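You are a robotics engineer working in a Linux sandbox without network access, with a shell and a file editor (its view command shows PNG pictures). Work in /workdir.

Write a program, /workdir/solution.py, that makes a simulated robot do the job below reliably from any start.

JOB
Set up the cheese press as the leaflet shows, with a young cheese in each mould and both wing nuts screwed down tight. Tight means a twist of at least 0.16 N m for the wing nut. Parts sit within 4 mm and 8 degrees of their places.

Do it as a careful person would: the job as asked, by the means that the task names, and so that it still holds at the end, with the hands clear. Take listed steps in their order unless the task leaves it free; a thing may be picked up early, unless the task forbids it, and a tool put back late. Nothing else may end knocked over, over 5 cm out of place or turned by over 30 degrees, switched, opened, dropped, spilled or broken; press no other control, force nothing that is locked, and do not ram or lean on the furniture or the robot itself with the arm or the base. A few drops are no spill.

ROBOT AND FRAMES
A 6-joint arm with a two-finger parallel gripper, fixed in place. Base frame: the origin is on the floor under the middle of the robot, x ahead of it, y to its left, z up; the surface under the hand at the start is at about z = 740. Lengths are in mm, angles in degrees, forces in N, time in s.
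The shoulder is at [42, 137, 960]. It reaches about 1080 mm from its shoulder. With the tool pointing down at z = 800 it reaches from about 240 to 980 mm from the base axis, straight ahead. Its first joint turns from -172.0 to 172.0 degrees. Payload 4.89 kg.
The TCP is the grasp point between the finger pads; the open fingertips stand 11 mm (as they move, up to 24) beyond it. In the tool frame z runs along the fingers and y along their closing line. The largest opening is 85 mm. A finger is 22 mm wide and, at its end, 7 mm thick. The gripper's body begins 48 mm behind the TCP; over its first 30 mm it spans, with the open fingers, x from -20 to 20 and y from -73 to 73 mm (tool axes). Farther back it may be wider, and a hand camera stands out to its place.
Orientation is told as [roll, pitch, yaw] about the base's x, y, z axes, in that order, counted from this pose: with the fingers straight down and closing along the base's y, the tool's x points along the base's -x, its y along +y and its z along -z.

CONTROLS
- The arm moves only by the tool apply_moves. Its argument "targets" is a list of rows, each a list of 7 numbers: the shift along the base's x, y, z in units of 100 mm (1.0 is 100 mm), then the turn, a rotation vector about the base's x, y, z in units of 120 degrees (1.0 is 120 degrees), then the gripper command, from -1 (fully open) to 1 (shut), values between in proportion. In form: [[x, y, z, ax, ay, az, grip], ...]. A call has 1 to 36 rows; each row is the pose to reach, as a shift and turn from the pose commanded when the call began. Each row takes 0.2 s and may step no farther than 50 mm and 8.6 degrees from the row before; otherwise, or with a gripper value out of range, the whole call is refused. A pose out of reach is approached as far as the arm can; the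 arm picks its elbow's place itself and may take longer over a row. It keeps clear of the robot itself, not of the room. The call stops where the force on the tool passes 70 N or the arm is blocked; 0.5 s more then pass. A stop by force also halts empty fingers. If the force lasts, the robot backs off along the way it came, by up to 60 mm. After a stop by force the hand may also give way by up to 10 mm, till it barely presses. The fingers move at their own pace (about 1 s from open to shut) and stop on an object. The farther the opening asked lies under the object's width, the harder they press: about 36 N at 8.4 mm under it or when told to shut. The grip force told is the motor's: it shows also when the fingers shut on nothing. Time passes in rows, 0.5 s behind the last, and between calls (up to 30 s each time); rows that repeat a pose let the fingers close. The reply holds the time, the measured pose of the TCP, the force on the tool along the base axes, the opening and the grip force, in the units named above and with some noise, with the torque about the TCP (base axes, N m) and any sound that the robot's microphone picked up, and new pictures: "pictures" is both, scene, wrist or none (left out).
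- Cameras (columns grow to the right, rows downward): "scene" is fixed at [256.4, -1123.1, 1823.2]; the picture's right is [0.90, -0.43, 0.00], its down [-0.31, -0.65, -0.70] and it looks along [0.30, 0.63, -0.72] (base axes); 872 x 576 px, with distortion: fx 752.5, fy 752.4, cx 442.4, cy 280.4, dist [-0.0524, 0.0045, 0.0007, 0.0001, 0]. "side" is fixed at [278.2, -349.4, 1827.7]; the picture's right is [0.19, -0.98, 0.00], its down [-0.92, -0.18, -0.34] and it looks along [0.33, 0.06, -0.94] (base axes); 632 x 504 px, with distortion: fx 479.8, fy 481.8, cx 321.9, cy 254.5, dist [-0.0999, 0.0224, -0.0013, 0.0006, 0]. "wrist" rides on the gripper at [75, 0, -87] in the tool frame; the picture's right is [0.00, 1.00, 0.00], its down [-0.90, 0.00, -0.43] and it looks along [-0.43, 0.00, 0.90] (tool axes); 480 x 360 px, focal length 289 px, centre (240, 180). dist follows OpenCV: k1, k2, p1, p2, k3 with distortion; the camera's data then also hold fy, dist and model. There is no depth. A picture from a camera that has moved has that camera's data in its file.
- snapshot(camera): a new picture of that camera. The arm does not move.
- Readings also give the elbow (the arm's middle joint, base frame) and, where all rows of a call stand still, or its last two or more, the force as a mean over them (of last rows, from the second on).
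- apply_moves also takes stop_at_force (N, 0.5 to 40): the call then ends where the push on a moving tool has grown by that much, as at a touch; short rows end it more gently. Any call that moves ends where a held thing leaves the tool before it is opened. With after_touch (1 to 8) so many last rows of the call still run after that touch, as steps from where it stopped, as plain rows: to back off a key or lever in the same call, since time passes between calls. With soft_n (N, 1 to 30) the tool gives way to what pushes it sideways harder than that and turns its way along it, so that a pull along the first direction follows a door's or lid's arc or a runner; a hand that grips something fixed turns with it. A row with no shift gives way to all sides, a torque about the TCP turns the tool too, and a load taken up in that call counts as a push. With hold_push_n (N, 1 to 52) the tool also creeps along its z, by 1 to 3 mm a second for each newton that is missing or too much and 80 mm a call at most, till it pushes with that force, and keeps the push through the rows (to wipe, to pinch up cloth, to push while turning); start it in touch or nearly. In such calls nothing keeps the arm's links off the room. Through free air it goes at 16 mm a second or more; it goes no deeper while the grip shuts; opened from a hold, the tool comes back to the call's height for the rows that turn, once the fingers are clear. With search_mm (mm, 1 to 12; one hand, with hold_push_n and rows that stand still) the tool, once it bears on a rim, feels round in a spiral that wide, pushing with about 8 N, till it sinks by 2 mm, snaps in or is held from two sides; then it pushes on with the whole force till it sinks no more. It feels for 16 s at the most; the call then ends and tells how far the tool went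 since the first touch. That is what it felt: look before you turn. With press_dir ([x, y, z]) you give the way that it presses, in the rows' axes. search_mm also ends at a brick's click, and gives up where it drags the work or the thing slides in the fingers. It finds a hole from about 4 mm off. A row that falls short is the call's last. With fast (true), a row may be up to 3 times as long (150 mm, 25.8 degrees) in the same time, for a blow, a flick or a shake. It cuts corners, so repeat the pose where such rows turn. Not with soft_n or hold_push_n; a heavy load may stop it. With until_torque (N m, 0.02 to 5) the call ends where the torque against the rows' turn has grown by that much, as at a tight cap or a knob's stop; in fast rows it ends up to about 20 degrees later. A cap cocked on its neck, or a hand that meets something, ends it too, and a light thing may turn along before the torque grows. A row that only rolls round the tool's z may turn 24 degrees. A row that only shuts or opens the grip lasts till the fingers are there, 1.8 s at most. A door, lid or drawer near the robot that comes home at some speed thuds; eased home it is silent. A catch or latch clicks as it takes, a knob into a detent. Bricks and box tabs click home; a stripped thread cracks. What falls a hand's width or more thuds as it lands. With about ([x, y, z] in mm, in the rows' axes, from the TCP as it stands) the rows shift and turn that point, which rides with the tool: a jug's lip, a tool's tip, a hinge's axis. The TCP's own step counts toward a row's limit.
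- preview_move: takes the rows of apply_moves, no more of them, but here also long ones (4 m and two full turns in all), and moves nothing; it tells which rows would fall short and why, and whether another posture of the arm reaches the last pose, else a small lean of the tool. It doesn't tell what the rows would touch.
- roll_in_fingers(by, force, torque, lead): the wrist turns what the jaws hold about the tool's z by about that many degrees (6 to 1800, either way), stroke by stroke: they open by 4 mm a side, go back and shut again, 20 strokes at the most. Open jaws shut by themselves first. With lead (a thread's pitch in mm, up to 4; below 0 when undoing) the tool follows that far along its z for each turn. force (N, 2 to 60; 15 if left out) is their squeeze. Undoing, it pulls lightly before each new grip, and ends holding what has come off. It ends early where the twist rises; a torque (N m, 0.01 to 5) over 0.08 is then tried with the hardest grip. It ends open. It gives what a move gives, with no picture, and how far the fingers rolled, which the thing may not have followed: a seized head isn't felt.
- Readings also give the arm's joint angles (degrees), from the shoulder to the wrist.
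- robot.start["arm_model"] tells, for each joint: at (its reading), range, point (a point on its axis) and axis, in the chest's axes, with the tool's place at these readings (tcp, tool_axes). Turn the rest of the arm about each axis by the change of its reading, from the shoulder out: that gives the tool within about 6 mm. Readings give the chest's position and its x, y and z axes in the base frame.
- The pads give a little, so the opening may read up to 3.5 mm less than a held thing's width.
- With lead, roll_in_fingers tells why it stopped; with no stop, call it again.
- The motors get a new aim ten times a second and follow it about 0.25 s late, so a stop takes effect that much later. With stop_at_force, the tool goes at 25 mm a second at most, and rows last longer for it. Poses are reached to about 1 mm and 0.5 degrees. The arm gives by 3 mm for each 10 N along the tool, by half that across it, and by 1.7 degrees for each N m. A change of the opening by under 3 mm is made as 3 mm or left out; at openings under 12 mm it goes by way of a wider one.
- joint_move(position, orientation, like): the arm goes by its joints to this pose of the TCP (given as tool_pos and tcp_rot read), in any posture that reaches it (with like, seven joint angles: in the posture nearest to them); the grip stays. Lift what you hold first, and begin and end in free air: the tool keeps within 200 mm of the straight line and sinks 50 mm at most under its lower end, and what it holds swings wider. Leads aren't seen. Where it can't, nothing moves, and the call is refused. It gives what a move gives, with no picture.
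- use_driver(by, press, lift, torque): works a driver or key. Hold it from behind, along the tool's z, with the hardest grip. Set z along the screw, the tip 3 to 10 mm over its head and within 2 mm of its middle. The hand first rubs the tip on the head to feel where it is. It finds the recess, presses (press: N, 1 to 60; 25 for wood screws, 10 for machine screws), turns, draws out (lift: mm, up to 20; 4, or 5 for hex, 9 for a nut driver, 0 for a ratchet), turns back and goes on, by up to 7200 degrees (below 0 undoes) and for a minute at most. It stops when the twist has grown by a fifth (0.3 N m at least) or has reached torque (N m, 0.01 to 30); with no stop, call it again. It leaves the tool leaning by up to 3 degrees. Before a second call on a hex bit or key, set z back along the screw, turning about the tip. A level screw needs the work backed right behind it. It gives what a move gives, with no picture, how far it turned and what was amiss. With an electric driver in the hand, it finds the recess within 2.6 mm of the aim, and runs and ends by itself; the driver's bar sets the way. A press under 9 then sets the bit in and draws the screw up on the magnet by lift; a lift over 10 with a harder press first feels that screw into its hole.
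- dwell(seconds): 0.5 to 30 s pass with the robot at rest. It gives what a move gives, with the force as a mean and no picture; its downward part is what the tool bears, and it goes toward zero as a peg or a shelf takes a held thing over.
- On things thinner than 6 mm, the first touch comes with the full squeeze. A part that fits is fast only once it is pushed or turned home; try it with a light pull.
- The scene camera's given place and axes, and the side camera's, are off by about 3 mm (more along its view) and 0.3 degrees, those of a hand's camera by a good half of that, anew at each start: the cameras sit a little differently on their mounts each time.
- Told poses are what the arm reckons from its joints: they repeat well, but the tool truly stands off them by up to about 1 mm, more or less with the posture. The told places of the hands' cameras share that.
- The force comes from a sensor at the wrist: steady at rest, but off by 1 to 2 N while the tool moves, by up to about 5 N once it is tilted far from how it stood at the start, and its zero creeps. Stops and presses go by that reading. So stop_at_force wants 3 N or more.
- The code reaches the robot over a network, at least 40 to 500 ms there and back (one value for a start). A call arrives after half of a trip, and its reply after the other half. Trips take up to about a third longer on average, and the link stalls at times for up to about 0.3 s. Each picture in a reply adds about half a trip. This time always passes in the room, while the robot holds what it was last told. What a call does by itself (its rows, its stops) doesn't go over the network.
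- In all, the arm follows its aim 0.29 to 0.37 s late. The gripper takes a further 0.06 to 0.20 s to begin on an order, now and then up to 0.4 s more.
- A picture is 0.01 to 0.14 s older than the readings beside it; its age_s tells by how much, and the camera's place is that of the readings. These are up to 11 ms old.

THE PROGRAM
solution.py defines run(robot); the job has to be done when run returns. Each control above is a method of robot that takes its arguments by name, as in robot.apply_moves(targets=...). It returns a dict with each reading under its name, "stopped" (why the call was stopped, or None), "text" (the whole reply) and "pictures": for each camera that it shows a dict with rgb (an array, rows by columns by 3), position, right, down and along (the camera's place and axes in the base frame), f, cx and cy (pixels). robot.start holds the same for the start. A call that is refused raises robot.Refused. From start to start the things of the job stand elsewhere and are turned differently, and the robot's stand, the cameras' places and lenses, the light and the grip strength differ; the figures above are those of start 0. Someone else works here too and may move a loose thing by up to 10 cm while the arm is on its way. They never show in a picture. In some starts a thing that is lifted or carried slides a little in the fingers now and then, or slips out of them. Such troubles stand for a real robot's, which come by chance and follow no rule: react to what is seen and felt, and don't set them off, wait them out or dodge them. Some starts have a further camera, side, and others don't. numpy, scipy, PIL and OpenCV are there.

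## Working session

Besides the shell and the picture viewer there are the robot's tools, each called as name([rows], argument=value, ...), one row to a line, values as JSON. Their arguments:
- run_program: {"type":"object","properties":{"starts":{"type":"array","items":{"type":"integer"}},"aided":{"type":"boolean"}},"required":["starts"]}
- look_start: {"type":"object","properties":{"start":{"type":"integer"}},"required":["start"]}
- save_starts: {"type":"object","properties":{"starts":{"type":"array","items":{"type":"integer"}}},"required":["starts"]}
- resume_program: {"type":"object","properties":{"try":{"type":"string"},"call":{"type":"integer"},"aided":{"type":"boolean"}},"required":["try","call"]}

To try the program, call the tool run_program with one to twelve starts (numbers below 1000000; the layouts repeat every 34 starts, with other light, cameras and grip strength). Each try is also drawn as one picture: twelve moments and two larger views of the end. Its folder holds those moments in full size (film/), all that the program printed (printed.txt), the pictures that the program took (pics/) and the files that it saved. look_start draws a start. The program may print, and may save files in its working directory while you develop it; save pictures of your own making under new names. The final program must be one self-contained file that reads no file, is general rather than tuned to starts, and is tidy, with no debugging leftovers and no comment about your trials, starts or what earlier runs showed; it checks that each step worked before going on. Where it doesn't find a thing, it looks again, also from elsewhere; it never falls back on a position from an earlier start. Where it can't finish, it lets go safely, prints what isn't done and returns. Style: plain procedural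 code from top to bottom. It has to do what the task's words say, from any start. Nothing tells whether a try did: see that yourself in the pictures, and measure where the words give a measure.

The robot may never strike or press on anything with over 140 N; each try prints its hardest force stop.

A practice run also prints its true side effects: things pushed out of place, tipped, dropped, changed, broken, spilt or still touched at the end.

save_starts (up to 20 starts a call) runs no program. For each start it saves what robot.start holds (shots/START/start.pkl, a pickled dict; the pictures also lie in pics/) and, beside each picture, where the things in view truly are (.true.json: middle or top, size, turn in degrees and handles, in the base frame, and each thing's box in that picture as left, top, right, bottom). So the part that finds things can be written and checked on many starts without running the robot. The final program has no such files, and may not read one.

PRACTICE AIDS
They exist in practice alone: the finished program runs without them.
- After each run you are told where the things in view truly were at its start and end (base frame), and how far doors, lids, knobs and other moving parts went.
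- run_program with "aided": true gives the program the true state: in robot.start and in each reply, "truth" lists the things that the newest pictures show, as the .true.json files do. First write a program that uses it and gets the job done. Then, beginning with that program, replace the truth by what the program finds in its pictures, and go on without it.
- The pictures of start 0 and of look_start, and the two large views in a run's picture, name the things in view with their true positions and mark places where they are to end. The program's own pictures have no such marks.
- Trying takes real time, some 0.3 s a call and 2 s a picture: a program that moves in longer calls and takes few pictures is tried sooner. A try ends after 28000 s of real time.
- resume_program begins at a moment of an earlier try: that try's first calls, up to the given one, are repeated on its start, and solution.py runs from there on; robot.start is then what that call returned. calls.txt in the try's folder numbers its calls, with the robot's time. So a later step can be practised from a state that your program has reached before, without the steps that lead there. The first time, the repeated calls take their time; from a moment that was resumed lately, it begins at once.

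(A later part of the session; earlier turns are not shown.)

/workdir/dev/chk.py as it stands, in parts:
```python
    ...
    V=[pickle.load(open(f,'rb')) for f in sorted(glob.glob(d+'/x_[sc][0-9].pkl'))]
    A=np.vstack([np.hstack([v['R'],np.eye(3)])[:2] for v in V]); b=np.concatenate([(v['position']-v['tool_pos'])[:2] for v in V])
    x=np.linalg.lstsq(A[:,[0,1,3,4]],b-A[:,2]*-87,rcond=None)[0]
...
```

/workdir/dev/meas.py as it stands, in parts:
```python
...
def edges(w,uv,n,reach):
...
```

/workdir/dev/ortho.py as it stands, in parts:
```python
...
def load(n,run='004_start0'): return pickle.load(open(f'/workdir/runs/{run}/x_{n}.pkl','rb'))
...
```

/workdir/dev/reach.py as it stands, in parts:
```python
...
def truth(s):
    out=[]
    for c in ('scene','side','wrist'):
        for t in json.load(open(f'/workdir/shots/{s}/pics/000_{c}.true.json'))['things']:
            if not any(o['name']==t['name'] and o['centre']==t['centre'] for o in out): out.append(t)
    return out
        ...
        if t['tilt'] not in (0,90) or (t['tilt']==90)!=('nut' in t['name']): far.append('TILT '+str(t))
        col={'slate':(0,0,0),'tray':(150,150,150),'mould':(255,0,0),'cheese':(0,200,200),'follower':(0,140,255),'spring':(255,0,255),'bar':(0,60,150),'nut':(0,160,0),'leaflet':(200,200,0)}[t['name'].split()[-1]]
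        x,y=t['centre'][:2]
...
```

View /workdir/dev/v.png

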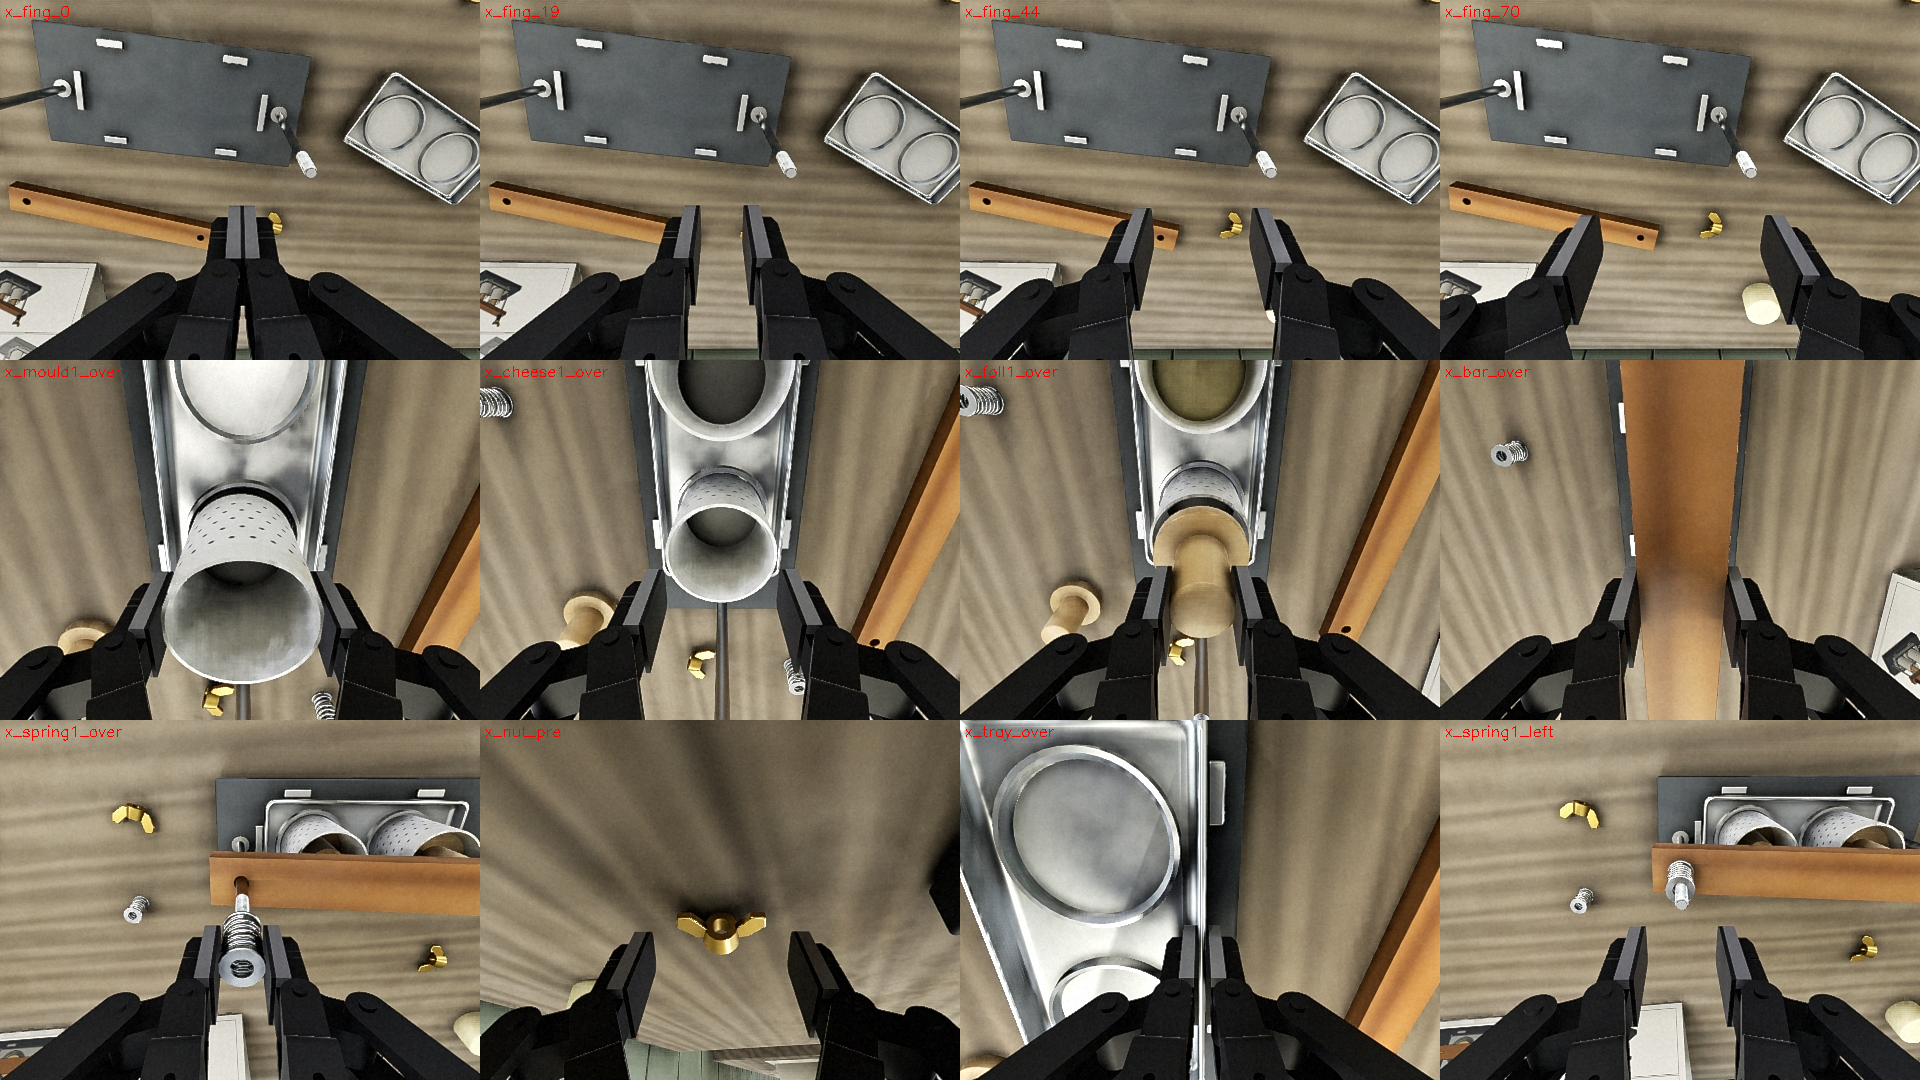

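```bash
mkdir -p /workdir/src && cd /workdir && cat > src/a_head.py <<'E'
"""Sets up the cheese press: tray, moulds, cheeses, followers, bar, springs, wing nuts.

The hand camera finds the parts by colour and outline and fits their edges. Every move is
checked against what was seen, and every step is checked by force, grip width and picture.
Lengths are in mm, angles in degrees, forces in N and torques in N m.
"""
from itertools import product
from types import SimpleNamespace as Record

import cv2
import numpy as np
from scipy import ndimage
from scipy.optimize import least_squares
from scipy.spatial import ConvexHull
from scipy.spatial.transform import Rotation

X, Y, Z = np.eye(3)
TOOL_DOWN = np.diag([-1.0, 1.0, -1.0])
OPEN = 85.0

world = Record()


# ---------------------------------------------------------------- small geometry

def turn(axis, degrees):
    return Rotation.from_rotvec(np.multiply(axis, degrees), degrees=True).as_matrix()


def rotvec(R):
    return Rotation.from_matrix(R).as_rotvec(degrees=True)


def length(v):
    return np.linalg.norm(v, axis=-1)


def unit(v):
    return v / np.maximum(length(v), 1e-9)[..., None]


def heading(v):
    return np.degrees(np.arctan2(v[1], v[0]))


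def angle_between(a, b):
    return np.degrees(np.arccos(np.clip(unit(a) @ unit(b), -1, 1)))


def pose(p, R):
    return Record(p=np.array(p, float), R=R)


def shifted(a, shift):
    return pose(a.p + shift, a.R)


def compose(a, b):
    return pose(a.p + a.R @ b.p, a.R @ b.R)


def inverse(a):
    return pose(-a.R.T @ a.p, a.R.T)


def hand_turn(yaw, tilt=0.0):
    """The tool pointing down at this yaw; a positive tilt lowers the camera's side."""
    return turn(Z, yaw) @ turn(Y, -tilt) @ TOOL_DOWN


E
cat > src/b_models.py <<'E'
# ---------------------------------------------------------------- shapes of the things
# A thing is a set of convex solids. Its origin is the middle of its underside, z is up.

def box(size, bottom=0.0, x=0.0, y=0.0):
    corners = np.array(list(product((-0.5, 0.5), (-0.5, 0.5), (0, 1))))
    return corners * size + [x, y, bottom]


def circle(radius, z, x=0.0):
    a = np.linspace(0, 2 * np.pi, int(np.clip(radius * 2, 24, 48)), endpoint=False)
    return np.c_[x + radius * np.cos(a), radius * np.sin(a), np.full(len(a), z)]


def lathe(profile, x=0.0):
    rim = circle(profile[0][0], 0) / profile[0][0]
    return np.vstack([rim * radius + [x, 0, z] for radius, z in profile])


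def prism(outline, thickness):
    return np.array([(x, side * thickness / 2, z) for x, z in outline for side in (-1, 1)])


def make_solid(corners):
    """Corners, face planes, and the face planes with bevels added for telling distances."""
    faces = np.unique(ConvexHull(corners).equations.round(5), axis=0)
    bevels = unit(np.array([d for d in product((-1.0, 0, 1), repeat=3) if any(d)]))
    hull = np.vstack([faces, np.c_[bevels, -(corners @ bevels.T).max(0)]])
    middle = (corners.min(0) + corners.max(0)) / 2
    return Record(corners=corners, faces=faces, hull=hull, middle=middle,
                  radius=length(corners - middle).max())


def edge_samples(corners, spacing):
    """Points along a solid's edges, each with its direction and its two faces' normals."""
    hull = ConvexHull(corners)
    normals, samples = hull.equations[:, :3], []
    for i, k in product(range(len(normals)), range(3)):
        j = hull.neighbors[i, k]
        if j > i and normals[i] @ normals[j] < 0.9999:
            a, b = corners[np.delete(hull.simplices[i], k)]
            count = max(1, round(length(b - a) / spacing))
            samples += [(a + (b - a) * (n + 0.5) / count, unit(b - a), normals[i], normals[j])
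                        for n in range(count)]
    return samples


def make_shape(name, solids, spacing, colour, rests=(0,), period=0, rims=()):
    """rests: the tilts at which it can lie; period: the turn after which it looks the same
    (0 if round); rims: (radius, z, x, facing) of holes; colour: see colour_match."""
    samples = [s for corners in solids for s in edge_samples(corners, spacing)]
    for radius, z, x, facing in rims:
        samples += [(p, unit(np.cross(Z, p - x * X)), facing * Z, 0 * Z)
                    for p in circle(radius, z, x)]
    corners = np.vstack(solids)
    low, high = corners.min(0), corners.max(0)
    return Record(name=name, solids=[make_solid(c) for c in solids], edges=np.array(samples),
                  corners=corners, size=high - low, middle=(low + high) / 2,
                  colour=np.array(colour), rests=rests, period=period)


ROD_X, ROD_TOP, SEAT_X = 116.0, 188.0, 45.0
WING = [(9.5, 3.5), (13.1, 3.6), (21.5, 14), (21.1, 21.8), (14.1, 22.7), (7.7, 13)]
SIDES = (-1, 1)

SLATE = make_shape(
    "slate",
    [box((280, 124, 26))]
    + [box((24.7, 6.7, 6.5), 26, a * 62.6, b * 49.6) for a in SIDES for b in SIDES]
    + [box((6.7, 39.5, 6.5), 26, a * 97.7) for a in SIDES]
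    + [lathe([(9, 26), (9, 29.4)], a * ROD_X) for a in SIDES]
    + [lathe([(4, 29.4), (4, 186), (3.1, ROD_TOP)], a * ROD_X) for a in SIDES],
    5, [(-0.35, -0.15, 0.19), (0.35, 0.06, 0.07)], period=180)
LEAFLET = make_shape(
    "leaflet", [prism([(-96.5, 0), (96.5, 0), (49.5, 265)], 420)],
    12, [(0.35, -0.06, 0.08), (0.35, 0.05, 0.08)], period=360)
TRAY = make_shape(
    "tray",
    [box((180, 84, 4))]
    + [box((186, 3, 19.4), 0, 0, a * 43.5) for a in SIDES]
    + [box((3, 84, 19.4), 0, a * 91.5) for a in SIDES]
    + [lathe([(35, 4), (35, 10.4)], a * SEAT_X) for a in SIDES],
    5, [(0.3, -0.08, 0.14), (0.5, 0.05, 0.07)], period=180,
    rims=[(31, 4.2, a * SEAT_X, 1) for a in SIDES])
BAR = make_shape(
    "bar", [box((276, 36, 16))],
    6, [(-0.1, 0.3, -0.33), (0.4, 0.12, 0.14)], (0, 90), 180,
    [(5.1, 8 + b * 8, a * ROD_X, b) for a in SIDES for b in SIDES])
MOULD = make_shape(
    "mould", [lathe([(30.2, 0), (30.2, 70)])],
    4, [(0.1, -0.07, 0.09), (0.6, 0.04, 0.07)], (0, 90, 180), rims=[(28.3, 70, 0, 1)])
CHEESE = make_shape(
    "cheese", [lathe([(25.7, 0.3), (25.7, 39.7)])],
    4, [(0.5, -0.05, -0.02), (0.25, 0.04, 0.1)], (0, 90))
FOLLOWER = make_shape(
    "follower", [lathe([(26, 0), (26, 12)]), lathe([(14, 12), (14, 56)])],
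    4, [(0.25, 0.05, -0.13), (0.3, 0.06, 0.12)], (0, 105.3, 180))
SPRING = make_shape(
    "spring", [lathe([(10, 0), (10, 32)])],
    3, [(0.15, -0.08, 0.13), (0.5, 0.05, 0.07)], (0, 90), rims=[(4.8, 32, 0, 1), (4.8, 0, 0, -1)])
NUT = make_shape(
    "wing nut",
    [lathe([(9.7, 0), (8, 12.2)])] + [prism(WING, 3.7) * [a, 1, 1] for a in SIDES],
    2, [(0.0, 0.08, -0.5), (0.5, 0.1, 0.3)], (90, 0, 180), 180, [(4.2, 12.2, 0, 1), (4.2, 0, 0, -1)])


def fingertip(width):
    """How far the fingertips stand beyond the TCP at this opening."""
    return np.interp(width, [0, 19, 36, 44, 55, 70.6, 85.3], [24.3, 24.6, 23.2, 22.2, 20.5, 16.6, 11.3])


def finger_corners(width):
    """The fingers and their links as convex solids in the tool frame, a little too large."""
    y, z = width / 2, fingertip(width)
    finger = [(y - 1, z + 1), (y + 9, z + 1), (y + 16, z - 8), (y + 19, z - 45), (y - 1, z - 45)]
    link = [(y - 1, z - 42), (y + 31, z - 42), (y + 35, z - 52), (73, -80), (4, -80)]
    return [prism(outline, thickness)[:, [1, 0, 2]] * [1, side, 1]
            for outline, thickness in ((finger, 24), (link, 34)) for side in SIDES]


def make_part(shape, x, y, yaw=0.0, tilt=0.0):
    """A thing at rest on the table with its middle over (x, y)."""
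    R = turn(Z, yaw) @ turn(X, tilt)
    p = np.array([x, y, 0.0]) - R @ shape.middle
    p[2] = world.table - (shape.corners @ R[2]).min()
    return Record(shape=shape, p=p, R=R, placed=False)


def middle(part):
    return part.p + part.R @ part.shape.middle


def others(part):
    return [other for other in world.parts if other is not part]


E
cat > src/c_vision.py <<'E'
# ---------------------------------------------------------------- seeing

def make_view(picture, tool, width):
    """A picture from the hand camera with the tool's pose and a mask of the fingers."""
    rgb = np.asarray(picture["rgb"], np.float32)
    view = Record(rgb=rgb, tool=tool, f=picture["f"], tone=None,
                  centre=np.array([picture["cx"], picture["cy"]]) - 0.5)
    view.clear = 1 - paint(view, [tool.p + c @ tool.R.T for c in finger_corners(width)])
    return view


def camera(view):
    return compose(view.tool, world.mount)


def project(view, points, eye=None):
    eye = eye or camera(view)
    local = (points - eye.p) @ eye.R
    return view.centre + view.f * local[..., :2] / np.maximum(local[..., 2:], 1.0)


def sample(image, uv, how=cv2.INTER_LINEAR):
    uv = np.clip(uv, -1e4, 1e4).astype(np.float32)
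    return cv2.remap(image, uv[..., 0], uv[..., 1], how)


def fill(size, point_sets):
    """A mask of the convex hulls of some sets of pixel places."""
    mask = np.zeros(size, np.uint8)
    for points in point_sets:
        outline = cv2.convexHull(np.round(np.clip(points, -2e4, 2e4) * 8).astype(np.int32))
        cv2.fillConvexPoly(mask, outline, 1, shift=3)
    return mask.astype(np.float32)


def paint(view, corner_sets):
    return fill(view.rgb.shape[:2], [project(view, corners) for corners in corner_sets])


def solid_corners(parts):
    return [part.p + solid.corners @ part.R.T for part in parts for solid in part.shape.solids]


def tone(view):
    """Brightness, redness and blueness of each pixel as logarithms relative to the table's."""
    if view.tone is None:
        red, green, blue = np.log(cv2.GaussianBlur(view.rgb, (0, 0), 0.8) + 12).transpose(2, 0, 1)
        view.tone = np.dstack([green, red - green, blue - green])
        pixels = view.tone[view.clear > 0][::7]
        wood = np.median(pixels, axis=0) if world.wood is None else world.wood
        for spread in (0.08, 0.05, 0.03, 0.03):
            near = length((pixels - wood) / [10, 1, 1]) < spread
            wood = np.median(pixels[near], axis=0) if near.sum() > 500 else wood
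        view.wood = wood
        view.tone -= wood
    return view.tone


def colour_match(view, colour):
    """From 0 to 1 for each pixel; colour holds the mean tone and its spread."""
    return np.exp(-0.5 * (((tone(view) - colour[0]) / colour[1]) ** 2).sum(2)).astype(np.float32)


def table_map(view):
    return np.minimum(1, 2.5 * colour_match(view, np.array([(-0.05, 0, 0), (0.2, 0.022, 0.028)])))


def part_map(view, shape):
    return np.minimum(1, 3 * colour_match(view, shape.colour)) * (1 - table_map(view))


def level_grid(centre, cells, cell):
    """Points of a square, level grid; rows run along x and columns along y."""
    steps = np.arange(-cells, cells + 1) * cell
    return centre + steps[:, None, None] * X + steps[None, :, None] * Y


def hidden(points, eye, parts):
    """Which points lie behind some solid as seen from the eye."""
    blocked = np.zeros(len(points), bool)
    for part in parts:
        local, origin = (points - part.p) @ part.R, (eye - part.p) @ part.R
        rays = origin - local
        for solid in part.shape.solids:
            near = length(np.cross(solid.middle - local, unit(rays))) < solid.radius
            if near.any():
                height = local[near] @ solid.faces[:, :3].T + solid.faces[:, 3] + 0.3
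                rate = rays[near] @ solid.faces[:, :3].T
                crossing = -height / np.where(abs(rate) < 1e-9, 1e-9, rate)
                enter = np.where(rate < 0, crossing, 0).max(1, initial=0)
                leave = np.where(rate >= 0, crossing, 1).min(1, initial=1)
                blocked[near] |= enter < leave
    return blocked


def visible_edges(part, view):
    """Edge points that should show: in the part's frame, as pixels, and their normals there."""
    eye = camera(view)
    points, along, face_a, face_b = part.shape.edges.transpose(1, 0, 2)
    rays = (eye.p - part.p) @ part.R - points
    front_a, front_b = (rays * face_a).sum(1) > 0, (rays * face_b).sum(1) > 0
    sharp = (face_a * face_b).sum(1) < 0.7
    shown = (front_a != front_b) | (sharp & front_a)
    points, along = points[shown], along[shown]
    placed = part.p + points @ part.R.T
    uv = project(view, placed, eye)
    normals = unit(project(view, placed + 0.1 * along @ part.R.T, eye) - uv)[:, ::-1] * [1, -1]
    keep = sample(view.clear, uv[:, None] + normals[:, None] * [[-2], [2]]).min(1) > 0.99
    keep[keep] = ~hidden(placed[keep], eye.p, others(part) + [part])
    return points[keep], uv[keep], normals[keep]


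def nearest_edges(view, uv, normals, reach):
    """For each point, the offset along its normal to a strong edge near it, and if there is one."""
    steps = np.arange(-reach - 1, reach + 1.01, 0.5)
    line = uv[:, None] + steps[:, None] * normals[:, None]
    sideways = normals[:, None, ::-1] * [1, -1]
    profile = sum(sample(view.rgb, line + k * sideways, cv2.INTER_CUBIC) for k in (-1, 0, 1)) / 3
    slope = length(profile[:, 2:] - profile[:, :-2])
    before, peak, after = slope[:, :-2], slope[:, 1:-1], slope[:, 2:]
    score = peak * (peak >= before) * (peak >= after) * np.exp(-0.7 * (steps[2:-2] / reach) ** 2)
    best = np.arange(len(uv)), score.argmax(1)
    bend = np.minimum(before[best] - 2 * peak[best] + after[best], -1e-6)
    offset = steps[2:-2][best[1]] + np.clip(0.25 * (before[best] - after[best]) / bend, -0.25, 0.25)
    return offset, score[best] > 12


def edge_matches(part, views, reach):
    matches = []
    for view in views:
        points, uv, normals = visible_edges(part, view)
        if len(points):
            offset, found = nearest_edges(view, uv, normals, reach)
            matches.append(Record(view=view, points=points, normals=normals, offset=offset,
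                                  found=found, target=uv + normals * offset[:, None]))
    return matches


def support(part, views):
    """The share of the part's edges that the pictures bear out."""
    hits = [m.found & (abs(m.offset) < 1.1) for m in edge_matches(part, views, 2)]
    return sum(h.sum() for h in hits) / (sum(map(len, hits)) + 10)


def fit(part, views, leeway, axes=np.eye(3), reaches=(5, 3, 2, 1.5), mount_leeway=(0,) * 6):
    """Moves the part onto its edges in the pictures and returns their support. leeway is the
    doubt about its shift along and turn about the axes; mount_leeway that about the camera."""
    leeway = np.array([*leeway, *mount_leeway], float)
    free = leeway > 0
    first, pivot, mount = pose(part.p, part.R), middle(part), world.mount

    def apply(values):
        change = np.zeros(12)
        change[free] = values * leeway[free]
        spin = turn(axes @ change[3:6], 1)
        part.p, part.R = pivot + axes @ change[:3] + spin @ (first.p - pivot), spin @ first.R
        world.mount = compose(mount, pose(change[6:9], turn(change[9:], 1)))

    def misfit(values, matches):
        apply(values)
        gaps = [((project(m.view, part.p + m.points @ part.R.T) - m.target) * m.normals).sum(1)[m.found]
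                for m in matches]
        return np.concatenate(gaps + [0.7 * values])

    values = np.zeros(free.sum())
    for reach in reaches:
        matches = edge_matches(part, views, reach)
        values = least_squares(misfit, values, args=(matches,), loss="cauchy", f_scale=reach / 3,
                               diff_step=None, xtol=1e-4, ftol=1e-4, max_nfev=12).x
        apply(values)
    return support(part, views)


def fit_on_table(part, views, doubt=4.0, reaches=(5, 3, 2, 1.5)):
    lying = abs(part.R[2, 2]) < 0.9
    return fit(part, views, (doubt, doubt, 0.5, 0, 0, 8 if part.shape.period or lying else 0),
               reaches=reaches)


def outline_match(shape, spot, tilts, layers):
    """The rest pose near a spot whose outline best parts the shape's colour from the table."""
    cell = max(1.5, length(shape.size) / 70)
    inner, slack = int(0.62 * length(shape.size) / cell) + 6, int(6 + 0.15 * length(shape.size) / cell)
    best = Record(score=0.0, part=None)
    for tilt in tilts:
        centre = middle(make_part(shape, *spot, 0, tilt))
        grid = level_grid(centre, inner + slack, cell)
        warped = [(camera(view).p, sample(maps, project(view, grid))) for view, maps in layers]
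        warped.sort(key=lambda w: -w[1][slack:-slack, slack:-slack, 2].mean() / length(w[0] - centre))

        def rate(yaw):
            part = make_part(shape, *spot, yaw, tilt)
            sums = np.zeros((4, 2 * slack + 1, 2 * slack + 1))
            for eye, maps in warped[:4]:
                flat = [eye + (c - eye) * (centre[2] - eye[2]) / (c[:, 2:] - eye[2])
                        for c in solid_corners([part])]
                inside = fill((2 * inner + 1,) * 2, [(f - centre)[:, 1::-1] / cell + inner for f in flat])
                around = cv2.dilate(inside, np.ones((9, 9))) - inside
                for total, (k, mask) in zip(sums, ((0, inside), (2, inside), (1, around), (2, around))):
                    total += cv2.matchTemplate(np.ascontiguousarray(maps[..., k]), mask, cv2.TM_CCORR) / mask.sum()
            score = sums[0] / (sums[1] + 0.15) * sums[2] / (sums[3] + 0.15)
            row, column = np.unravel_index(score.argmax(), score.shape)
            part.p[:2] += (np.array([row, column]) - slack) * cell
            return Record(score=score.max(), part=part, yaw=yaw)

        span = 360 if tilt % 180 else shape.period
        found = max(map(rate, np.arange(0, max(span, 1), 15)), key=lambda r: r.score)
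        for step in (7, 3.5, 1.5) if span else ():
            found = max([found, rate(found.yaw - step), rate(found.yaw + step)], key=lambda r: r.score)
        best = max(best, found, key=lambda r: r.score)
    return best


def detect(shape, views, centre, radius, tilts, count=1):
    """Up to count things of this shape on the table, among what known things do not explain."""
    layers = []
    for view in views:
        known = cv2.dilate(paint(view, solid_corners(world.parts)), np.ones((3, 3)))
        open_part = view.clear * (1 - known)
        layers.append((view, np.dstack([part_map(view, shape), table_map(view), np.ones_like(known)])
                       * open_part[..., None]))
    grid = level_grid(np.array([*centre[:2], middle(make_part(shape, 0, 0, 0, tilts[0]))[2]]), int(radius / 4), 4)
    total = sum(sample(maps, project(view, grid)) for view, maps in layers)
    share = total[..., :2] / (total[..., 2:] + 0.3)
    blur = np.sqrt(shape.size[0] * shape.size[1]) / 14
    heat = ndimage.gaussian_filter(share[..., 0], blur) * ndimage.gaussian_filter(share[..., 1], 3 * blur)
    peaks = np.argwhere((heat == ndimage.maximum_filter(heat, int(4 * blur) + 3)) & (heat > 0.03))
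    peaks = sorted(map(tuple, peaks), key=lambda peak: -heat[peak])[:count + 4]
    rated = [outline_match(shape, grid[peak][:2], tilts, layers) for peak in peaks]
    rated = [r for r in rated if r.score > 0.2]
    for r in rated:
        r.edges = fit_on_table(r.part, views)
        r.part.score = r.score, r.edges
    found = []
    for r in sorted(rated, key=lambda r: -r.score * r.edges):
        if r.score * r.edges > 0.15 and all(length(middle(r.part) - middle(f)) > shape.size[1] for f in found):
            found.append(r.part)
    return found[:count + 2]


E
cat > dev/lib.py <<'E'
import sys,glob,pickle,json,time,numpy as np,cv2,types
np.set_printoptions(precision=2,suppress=True,linewidth=200)
src=''.join(open(f).read() for f in sorted(glob.glob('/workdir/src/[a-y]_*.py')))
open('/tmp/sol.py','w').write(src)
sys.path.insert(0,'/tmp'); sys.path.insert(0,'/workdir/dev')
from sol import *
import sol
from reach import truth
SH={'slate':SLATE,'leaflet':LEAFLET,'tray':TRAY,'bar':BAR,'mould':MOULD,'cheese':CHEESE,'follower':FOLLOWER,'spring':SPRING,'nut':NUT}
def reset():
    world.table=740.; world.parts=[]; world.wood=None; world.held=None
    world.mount=pose([75,0,-87],np.array([[0,1,0],[-.9026,0,-.4305],[-.4305,0,.9026]]).T)
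def lv(f):
    w=pickle.load(open(f,'rb')); return make_view(w,pose(w['tool_pos'],w['R']),w['opening'])
def tparts(T):
    out=[]
    for t in T:
        s=SH[t['name'].split()[-1]]; out.append(make_part(s,t['centre'][0],t['centre'][1],t['yaw'],t['tilt']))
    return out
def draw(view,parts,zoom=None,size=480):
    im=np.ascontiguousarray(view.rgb[:,:,::-1]).astype(np.uint8); A=np.array([[2,0,.5],[0,2,.5]],float); sz=(960,720)
    if zoom is not None:
        uv=project(view,zoom.p+zoom.shape.corners@zoom.R.T); uv=np.clip(uv,0,[480,360]); m=(uv.min(0)+uv.max(0))/2; h=(uv.max(0)-uv.min(0)).max()/2+10; s=size/2/h
        A=np.array([[s,0,size/2-m[0]*s],[0,s,size/2-m[1]*s]]); sz=(size,size)
    im=cv2.warpAffine(im,A,sz,flags=cv2.INTER_CUBIC)
    for p in parts:
        for m in edge_matches(p,[view],2):
            uv=m.target-m.normals*m.offset[:,None]
            for q,ok in zip(uv*A[0,0]+A[:,2],m.found&(abs(m.offset)<1.1)):
                cv2.circle(im,(int(round(q[0])),int(round(q[1]))),1,(0,255,0) if ok else (0,0,255),-1)
    return im
def sheet(ims,k,f='/workdir/dev/v.png'):
    ims=list(ims)
    while len(ims)%k: ims.append(ims[0]*0)
    cv2.imwrite(f,np.vstack([np.hstack(ims[i:i+k]) for i in range(0,len(ims),k)]))
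E
cat > dev/t1.py <<'E'
from lib import *
for s in map(int,sys.argv[1:]):
    reset(); V=[lv(f'/workdir/runs/009_start{s}/x_s{k}.pkl') for k in range(6)]; T=tparts(truth(s))
    for v in V: tone(v)
    world.wood=np.median([v.wood for v in V],0)
    for v in V: v.tone=None
    print('start',s)
    for sh,n in((SLATE,1),(LEAFLET,1),(TRAY,1),(BAR,1),(MOULD,2),(CHEESE,2),(FOLLOWER,2),(SPRING,2),(NUT,2)):
        t=time.time(); F=detect(sh,V,np.array([700,100]),800,sh.rests[:1],n); out=''
        for p in F:
            q=min([q for q in T if q.shape is sh],key=lambda q:length(middle(q)-middle(p)))
            d=middle(p)-middle(q); out+=f' | {p.score[0]:.2f} {p.score[1]:.2f} d={d[0]:.0f},{d[1]:.0f}'+(f' yaw {(heading(p.R[:,0])-heading(q.R[:,0])+90)%180-90:.1f}' if sh.period else '')
        print(f' {sh.name:9s}{time.time()-t:.1f}s',out); world.parts+=F[:n]
sheet([draw(v,world.parts) for v in V[2:]],2)
E
cd dev && python3 t1.py 22 13
```

```text
start 22
 slate    2.2s 
 leaflet  1.6s 
 tray     3.0s  | 0.54 0.67 d=-0,-0 yaw 0.4
 bar      1.8s 
 mould    0.9s  | 0.60 0.81 d=-1,0 | 0.57 0.82 d=-0,2
 cheese   0.5s  | 0.35 0.78 d=-0,2
 follower 0.7s  | 0.36 0.86 d=0,2 | 0.32 0.86 d=-1,2
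 spring   0.5s  | 0.68 0.81 d=-1,1 | 0.63 0.82 d=-0,2
 wing nut 2.9s  | 0.34 0.48 d=-4,-10 yaw -69.2 | 0.37 0.44 d=8,-2 yaw -19.4
start 13
 slate    1.2s  | 0.50 0.64 d=-4,-1 yaw -1.1Traceback (most recent call last):
  File "/workdir/dev/t1.py", line 11, in <module>
    q=min([q for q in T if q.shape is sh],key=lambda q:length(middle(q)-middle(p)))
ValueError: min() iterable argument is empty
```

```bash
cd /workdir; ls src; cd dev; cat > t2.py <<'E'
from lib import *
s=int(sys.argv[1]); reset(); V=[lv(f'/workdir/runs/009_start{s}/x_s{k}.pkl') for k in range(6)]
for v in V: tone(v)
print([v.wood for v in V])
world.wood=np.median([v.wood for v in V],0)
for v in V: v.tone=None
ims=[]
for v in V[1],V[4]:
    g=lambda m:np.dstack([(m*v.clear*255).astype(np.uint8)]*3)
    ims+=[v.rgb[:,:,::-1].astype(np.uint8),g(table_map(v))]+[g(part_map(v,sh)) for sh in(SLATE,BAR,FOLLOWER,CHEESE,NUT,LEAFLET)]
sheet(ims,4)
for t in truth(s): print(t)
E
python3 t2.py 22
```

```text
a_head.py
b_models.py
c_vision.py
[array([ 5.2 ,  0.08, -0.13], dtype=float32), array([ 5.26,  0.08, -0.13], dtype=float32), array([ 5.12,  0.08, -0.12], dtype=float32), array([ 5.15,  0.08, -0.12], dtype=float32), array([ 5.08,  0.09, -0.14], dtype=float32), array([ 5.06,  0.09, -0.13], dtype=float32)]
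{'name': 'cheese press slate', 'centre': [807.0, 244.0, 834.0], 'size': [280.0, 124.0, 188.0], 'yaw': -93.0, 'tilt': 0, 'foot_top_z': [740.0, 928.0], 'box': [396, 195, 515, 364]}
{'name': 'whey tray', 'centre': [586.0, 263.0, 750.0], 'size': [186.0, 90.0, 20.0], 'yaw': -126.0, 'tilt': 0, 'foot_top_z': [740.0, 760.0], 'box': [297, 297, 373, 376]}
{'name': 'cheese mould', 'centre': [601.0, 465.0, 775.0], 'size': [61.0, 61.0, 70.0], 'yaw': 165.0, 'tilt': 0, 'foot_top_z': [740.0, 810.0], 'box': [292, 240, 326, 286]}
{'name': 'young cheese', 'centre': [729.0, 553.0, 760.0], 'size': [52.0, 52.0, 40.0], 'yaw': -118.0, 'tilt': 0, 'foot_top_z': [740.0, 780.0], 'box': [342, 217, 367, 245]}
{'name': 'beech follower', 'centre': [995.0, 516.0, 768.0], 'size': [52.0, 52.0, 56.0], 'yaw': -58.0, 'tilt': 0, 'foot_top_z': [740.0, 796.0], 'box': [461, 194, 484, 224]}
{'name': 'press spring', 'centre': [793.0, 683.0, 756.0], 'size': [20.0, 20.0, 32.0], 'yaw': -136.0, 'tilt': 0, 'foot_top_z': [740.0, 772.0], 'box': [356, 190, 366, 206]}
{'name': 'cheese mould', 'centre': [608.0, 76.0, 775.0], 'size': [61.0, 61.0, 70.0], 'yaw': 167.0, 'tilt': 0, 'foot_top_z': [740.0, 810.0], 'box': [367, 359, 407, 416]}
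{'name': 'young cheese', 'centre': [842.0, -155.0, 760.0], 'size': [52.0, 52.0, 40.0], 'yaw': -90.0, 'tilt': 0, 'foot_top_z': [740.0, 780.0], 'box': [571, 424, 608, 465]}
{'name': 'beech follower', 'centre': [709.0, 54.0, 768.0], 'size': [52.0, 52.0, 56.0], 'yaw': 88.0, 'tilt': 0, 'foot_top_z': [740.0, 796.0], 'box': [434, 362, 465, 403]}
{'name': 'press spring', 'centre': [810.0, -7.0, 756.0], 'size': [20.0, 20.0, 32.0], 'yaw': -125.0, 'tilt': 0, 'foot_top_z': [740.0, 772.0], 'box': [515, 379, 528, 401]}
{'name': 'oak press bar', 'centre': [939.0, 303.0, 748.0], 'size': [276.0, 36.0, 16.0], 'yaw': -88.0, 'tilt': 0, 'foot_top_z': [740.0, 756.0], 'box': [456, 234, 544, 317]}
{'name': 'wing nut', 'centre': [779.0, 478.0, 749.0], 'size': [44.0, 19.0, 23.0], 'yaw': -76.0, 'tilt': 90, 'foot_top_z': [740.0, 759.0], 'box': [380, 241, 397, 254]}
{'name': 'wing nut', 'centre': [860.0, 47.0, 749.0], 'size': [44.0, 19.0, 23.0], 'yaw': -107.0, 'tilt': 90, 'foot_top_z': [740.0, 759.0], 'box': [521, 354, 538, 373]}
```

View /workdir/dev/v.png

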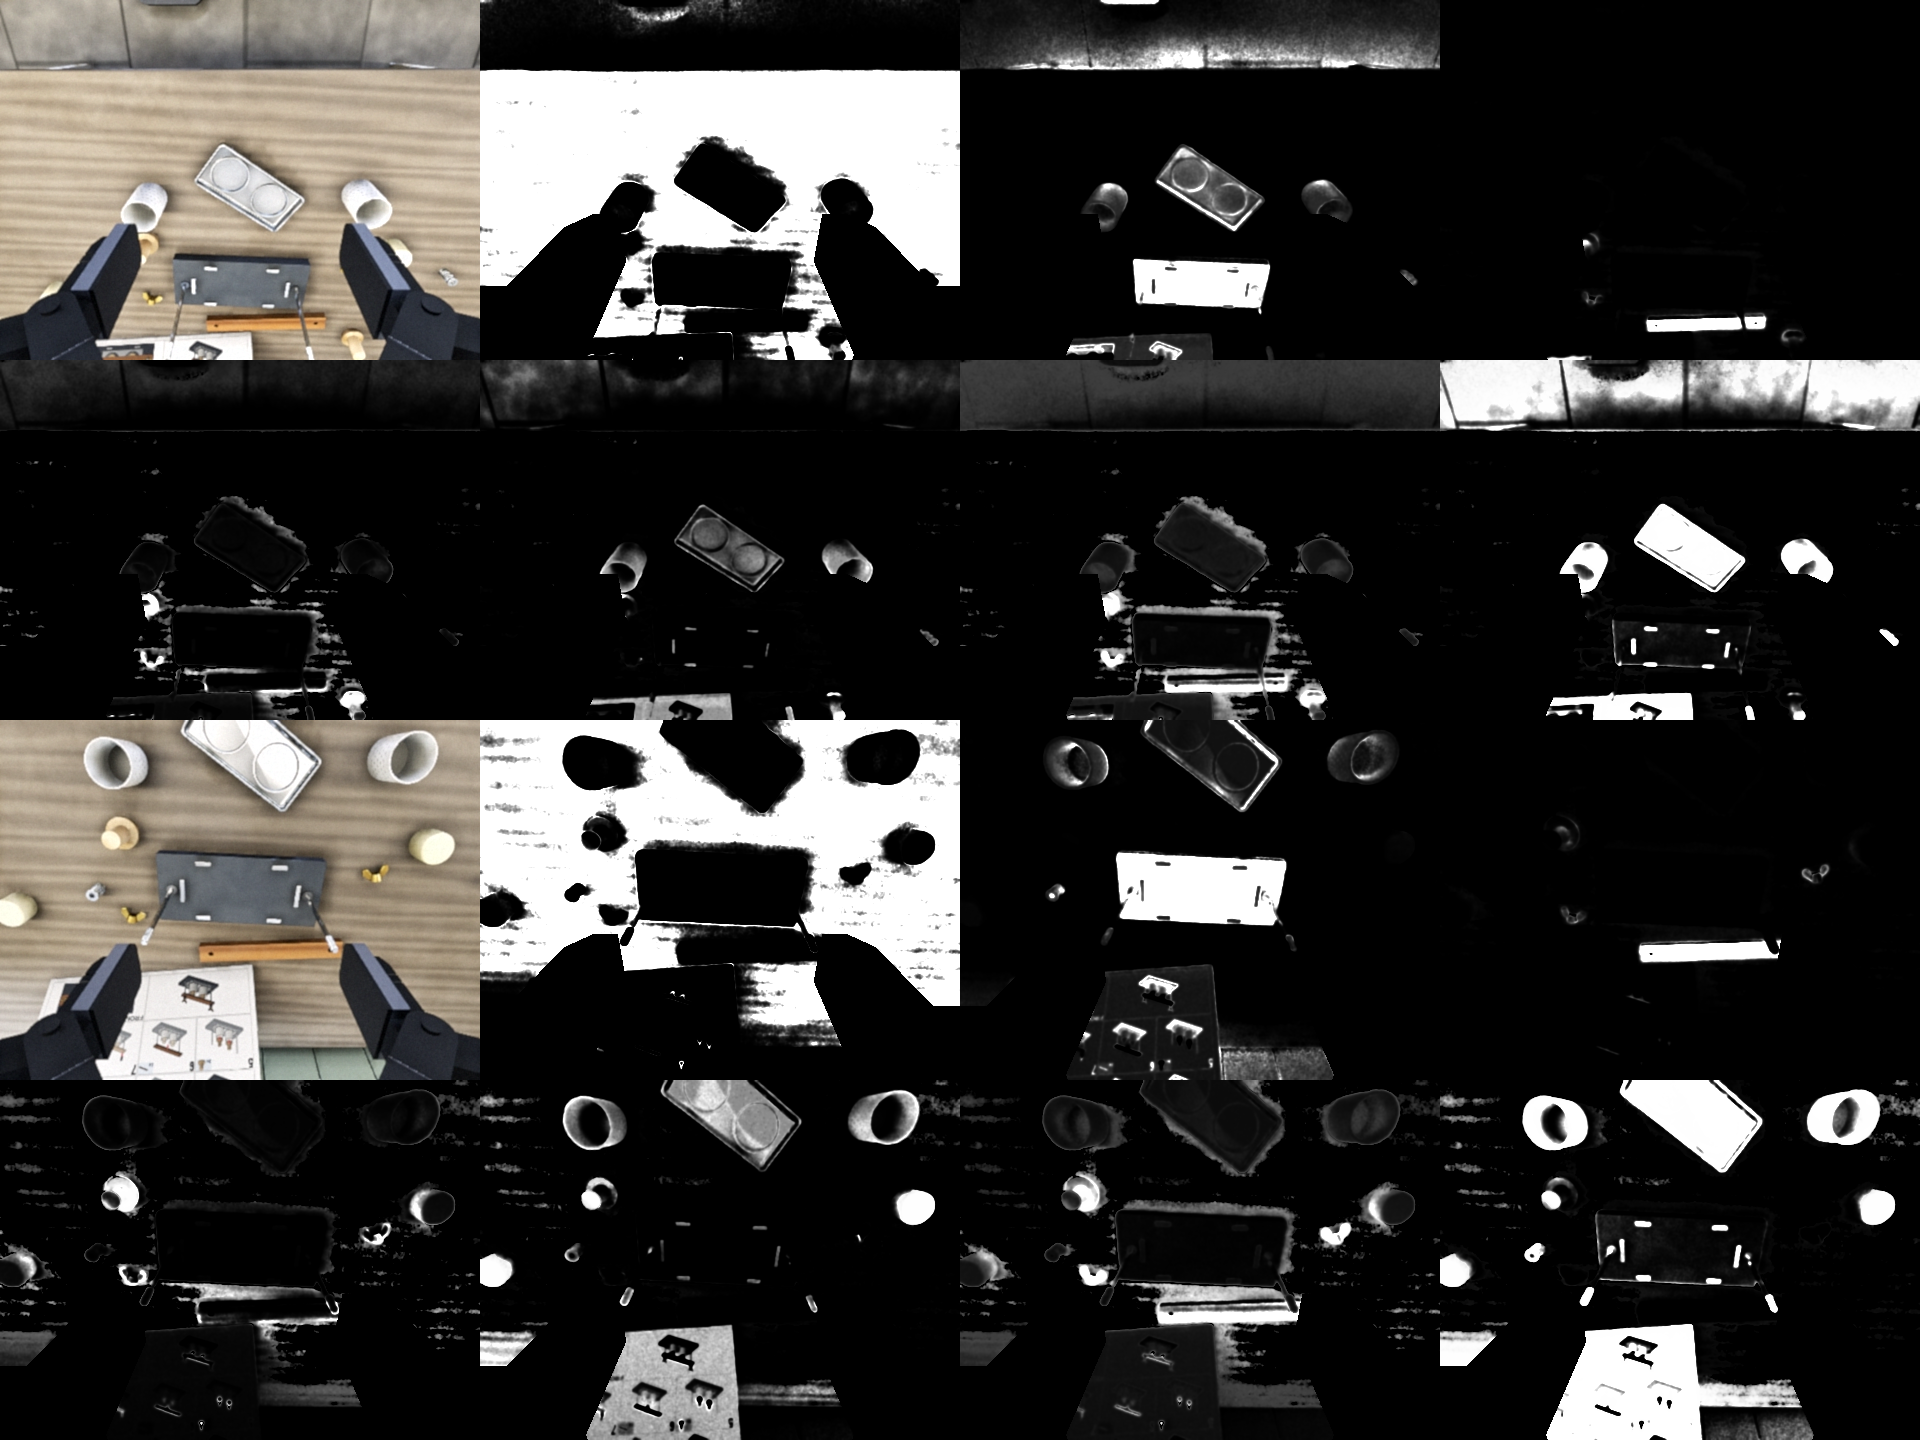

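```bash
cd /workdir/dev; cat >> lib.py <<'E'
def tparts(T):
    out=[]
    for t in T:
        s=SH[t['name'].split()[-1]]; out.append(make_part(s,t['centre'][0],t['centre'][1],t['yaw'],t['tilt']))
    return out
def survey_views(s,pat='x_s?.pkl'):
    V=[lv(f) for f in sorted(glob.glob(f'/workdir/runs/009_start{s}/'+pat))]
    return V
STARTS=[1,2,4,8,9,13,17,18,20,22,28,30]
E
cat > t3.py <<'E'
from lib import *
D={}
for s in STARTS:
    reset(); V=survey_views(s)+survey_views(s,'x_c?.pkl'); world.parts=tparts(truth(s))
    for v in V[:6]: tone(v)
    world.wood=np.median([v.wood for v in V[:6]],0)
    for v in V: v.tone=None
    sl=[p for p in world.parts if p.shape is SLATE][0]
    e=fit(sl,V,(4,4,0,0,0,3),mount_leeway=(2,2,2,.4,.4,.4),reaches=(6,4,3,2,1.5))
    o=f'{s} slate {e:.2f}'
    for p in world.parts:
        if p.shape is LEAFLET: continue
        if p.shape is NUT:
            c=[]
            for dy in(0,180):
                q=make_part(NUT,*middle(p)[:2],heading(p.R[:,0])+dy,90); c.append((fit_on_table(q,V),dy,q))
            e,dy,q=max(c,key=lambda t:t[0]); p.p,p.R=q.p,q.R; o+=f' nut{dy} {e:.2f}/{min(t[0] for t in c):.2f}'
        else: o+=f' {p.shape.name[:3]} {fit_on_table(p,V):.2f}'
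    print(o)
    pickle.dump(([(p.shape.name,p.p,p.R) for p in world.parts],world.mount),open(f'/workdir/dev/fit{s}.pkl','wb'))
    for v in V:
        T=tone(v); M=[paint(v,solid_corners([p])) for p in world.parts]; tot=sum(M)
        for p,m in zip(world.parts,M):
            if p.shape is LEAFLET: continue
            k=(cv2.erode(m,np.ones((3,3)))>0)&(tot==1)&(v.clear>0); D.setdefault(p.shape.name,[]).append(T[k][::max(1,k.sum()//150)])
        ok=np.zeros_like(tot); ys=[p.p[1] for p in world.parts if p.shape is not LEAFLET]; xs=[p.p[0] for p in world.parts if p.shape is not LEAFLET]
        ok=paint(v,[box((max(xs)-min(xs),max(ys)-min(ys),1),740,(max(xs)+min(xs))/2,(max(ys)+min(ys))/2)])*v.clear*(T[...,0]<.33)
        near=cv2.dilate(tot,np.ones((15,15)))>0; on=cv2.dilate(tot,np.ones((5,5)))>0
        D.setdefault('near',[]).append(T[(ok>0)&near&~on][::20]); D.setdefault('table',[]).append(T[(ok>0)&~near][::100])
D={k:np.vstack(v) for k,v in D.items()}; pickle.dump(D,open('colours.pkl','wb'))
for k,v in D.items(): print(k,len(v),np.percentile(v,[5,50,95],axis=0).T.round(2).tolist())
E
python3 t3.py
```

```text
1 slate 0.86 sla 0.86 tra 0.73 mou 0.83 che 0.81 fol 0.90 spr 0.85 mou 0.86 che 0.83 fol 0.91 spr 0.89 bar 0.98 nut0 0.84/0.59 nut0 0.88/0.54
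2 slate 0.86 sla 0.86 tra 0.69 mou 0.80 che 0.79 fol 0.85 spr 0.86 mou 0.82 che 0.87 fol 0.88 spr 0.88 bar 0.98 nut0 0.86/0.43 nut0 0.78/0.47
4 slate 0.89 sla 0.89 tra 0.73 mou 0.84 che 0.79 fol 0.90 spr 0.86 mou 0.78 che 0.00 fol 0.92 spr 0.88 bar 0.98 nut0 0.86/0.49 nut0 0.88/0.55
8 slate 0.87 sla 0.87 tra 0.74 mou 0.82 che 0.82 fol 0.92 spr 0.83 mou 0.86 che 0.84 fol 0.91 spr 0.87 bar 0.98 nut0 0.84/0.61 nut0 0.87/0.56
9 slate 0.82 sla 0.82 tra 0.73 mou 0.85 che 0.81 fol 0.91 spr 0.80 mou 0.87 che 0.80 fol 0.89 spr 0.95 bar 0.97 nut0 0.82/0.45 nut0 0.83/0.47
13 slate 0.88 sla 0.88 tra 0.74 mou 0.89 che 0.86 fol 0.93 spr 0.78 mou 0.89 che 0.88 fol 0.90 spr 0.88 bar 0.98 nut0 0.91/0.55 nut0 0.84/0.60
17 slate 0.75 sla 0.75 tra 0.68 mou 0.83 che 0.80 fol 0.82 spr 0.80 mou 0.83 che 0.85 fol 0.83 spr 0.79 bar 0.90 nut0 0.81/0.46 nut0 0.87/0.43
18 slate 0.88 sla 0.88 tra 0.77 mou 0.90 che 0.87 fol 0.93 spr 0.86 mou 0.89 che 0.81 fol 0.92 spr 0.90 bar 0.98 nut0 0.91/0.58 nut0 0.83/0.55
20 slate 0.84 sla 0.84 tra 0.76 mou 0.80 che 0.75 fol 0.87 spr 0.88 mou 0.76 che 0.83 fol 0.86 spr 0.83 bar 0.97 nut0 0.92/0.43 nut0 0.85/0.46
22 slate 0.79 sla 0.79 tra 0.72 mou 0.81 che 0.85 fol 0.88 spr 0.77 mou 0.84 che 0.75 fol 0.85 spr 0.84 bar 0.96 nut0 0.82/0.52 nut0 0.85/0.38
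28 slate 0.89 sla 0.89 tra 0.73 mou 0.89 che 0.87 fol 0.92 spr 0.85 mou 0.86 che 0.84 fol 0.89 spr 0.90 bar 0.95 nut0 0.87/0.57 nut0 0.87/0.51
30 slate 0.86 sla 0.86 tra 0.70 mou 0.86 che 0.81 fol 0.92 spr 0.87 mou 0.86 che 0.91 fol 0.90 spr 0.83 bar 0.98 nut0 0.84/0.54 nut0 0.78/0.54
slate 16386 [[-1.02, -0.43, 0.07], [-0.16, -0.13, -0.06], [0.1, 0.18, 0.21]]
tray 13941 [[-0.8, 0.23, 0.5], [-0.11, -0.08, 0.01], [-0.02, 0.13, 0.17]]
mould 19307 [[-0.55, 0.24, 0.45], [-0.09, -0.07, -0.05], [0.05, 0.11, 0.16]]
cheese 20734 [[-0.32, 0.39, 0.56], [-0.08, -0.05, 0.0], [-0.16, 0.02, 0.15]]
follower 22449 [[-0.59, 0.2, 0.47], [-0.06, 0.04, 0.12], [-0.26, -0.12, 0.03]]
spring 22964 [[-0.4, 0.21, 0.49], [-0.1, -0.08, -0.05], [0.07, 0.13, 0.17]]
bar 16245 [[-1.3, -0.15, 0.09], [0.15, 0.23, 0.36], [-0.49, -0.32, -0.21]]
wing nut 20666 [[-1.05, 0.09, 0.45], [-0.05, 0.06, 0.22], [-0.71, -0.42, 0.03]]
near 44625 [[-0.6, -0.21, 0.05], [-0.01, 0.01, 0.04], [-0.06, -0.02, 0.01]]
table 40101 [[-0.28, -0.02, 0.14], [-0.01, 0.0, 0.02], [-0.04, -0.0, 0.02]]
```

```bash
cd /workdir/dev; cat > t4.py <<'E'
import pickle,numpy as np,cv2
np.set_printoptions(precision=3,suppress=True)
D=pickle.load(open('colours.pkl','rb')); T=np.vstack([D['near'],D['table']])
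for lo in(-1.5,-.8,-.6,-.4,-.2,0,.1,.2):
    k=(T[:,0]>lo)&(T[:,0]<lo+.2); print(lo,k.mean().round(3),np.percentile(T[k][:,1:],[5,50,95],axis=0).T.ravel() if k.any() else '')
ims=[]
for n in['near','follower','cheese','wing nut','mould','spring','tray','bar']:
    v=D[n]; row=[]
    for (i,j,ri,rj) in((0,2,(-1.5,.8),(-.9,.3)),(1,2,(-.3,.45),(-.9,.3))):
        h=np.histogram2d(v[:,j],v[:,i],120,(rj,ri))[0]; t=np.histogram2d(T[:,j],T[:,i],120,(rj,ri))[0]
        im=np.dstack([np.log1p(t)*45,np.log1p(h)*55,np.log1p(h)*55]).clip(0,255).astype(np.uint8); im=cv2.resize(im,(240,240),interpolation=0); cv2.putText(im,n+' '+'Lab'[i]+'b',(3,12),0,.45,(255,255,255)); im[-1]=im[:,-1]=128; row.append(im)
    ims.append(np.hstack(row))
cv2.imwrite('v.png',np.vstack([np.hstack(ims[i:i+3]+[ims[0]*0]*(3-len(ims[i:i+3]))) for i in(0,3,6)]))
E
python3 t4.py
```

```text
-1.5 0.0 [-0.049  0.062  0.074 -0.105 -0.095  0.097]
-0.8 0.02 [-0.004  0.024  0.056 -0.092 -0.036  0.007]
-0.6 0.082 [-0.003  0.019  0.042 -0.068 -0.027  0.008]
-0.4 0.219 [-0.003  0.017  0.035 -0.054 -0.021  0.011]
-0.2 0.408 [-0.005  0.008  0.024 -0.043 -0.014  0.009]
0 0.256 [-0.015 -0.003  0.009 -0.019  0.004  0.023]
0.1 0.066 [-0.055 -0.008  0.002 -0.005  0.014  0.088]
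0.2 0.007 [-0.074 -0.061 -0.007  0.013  0.101  0.131]
```

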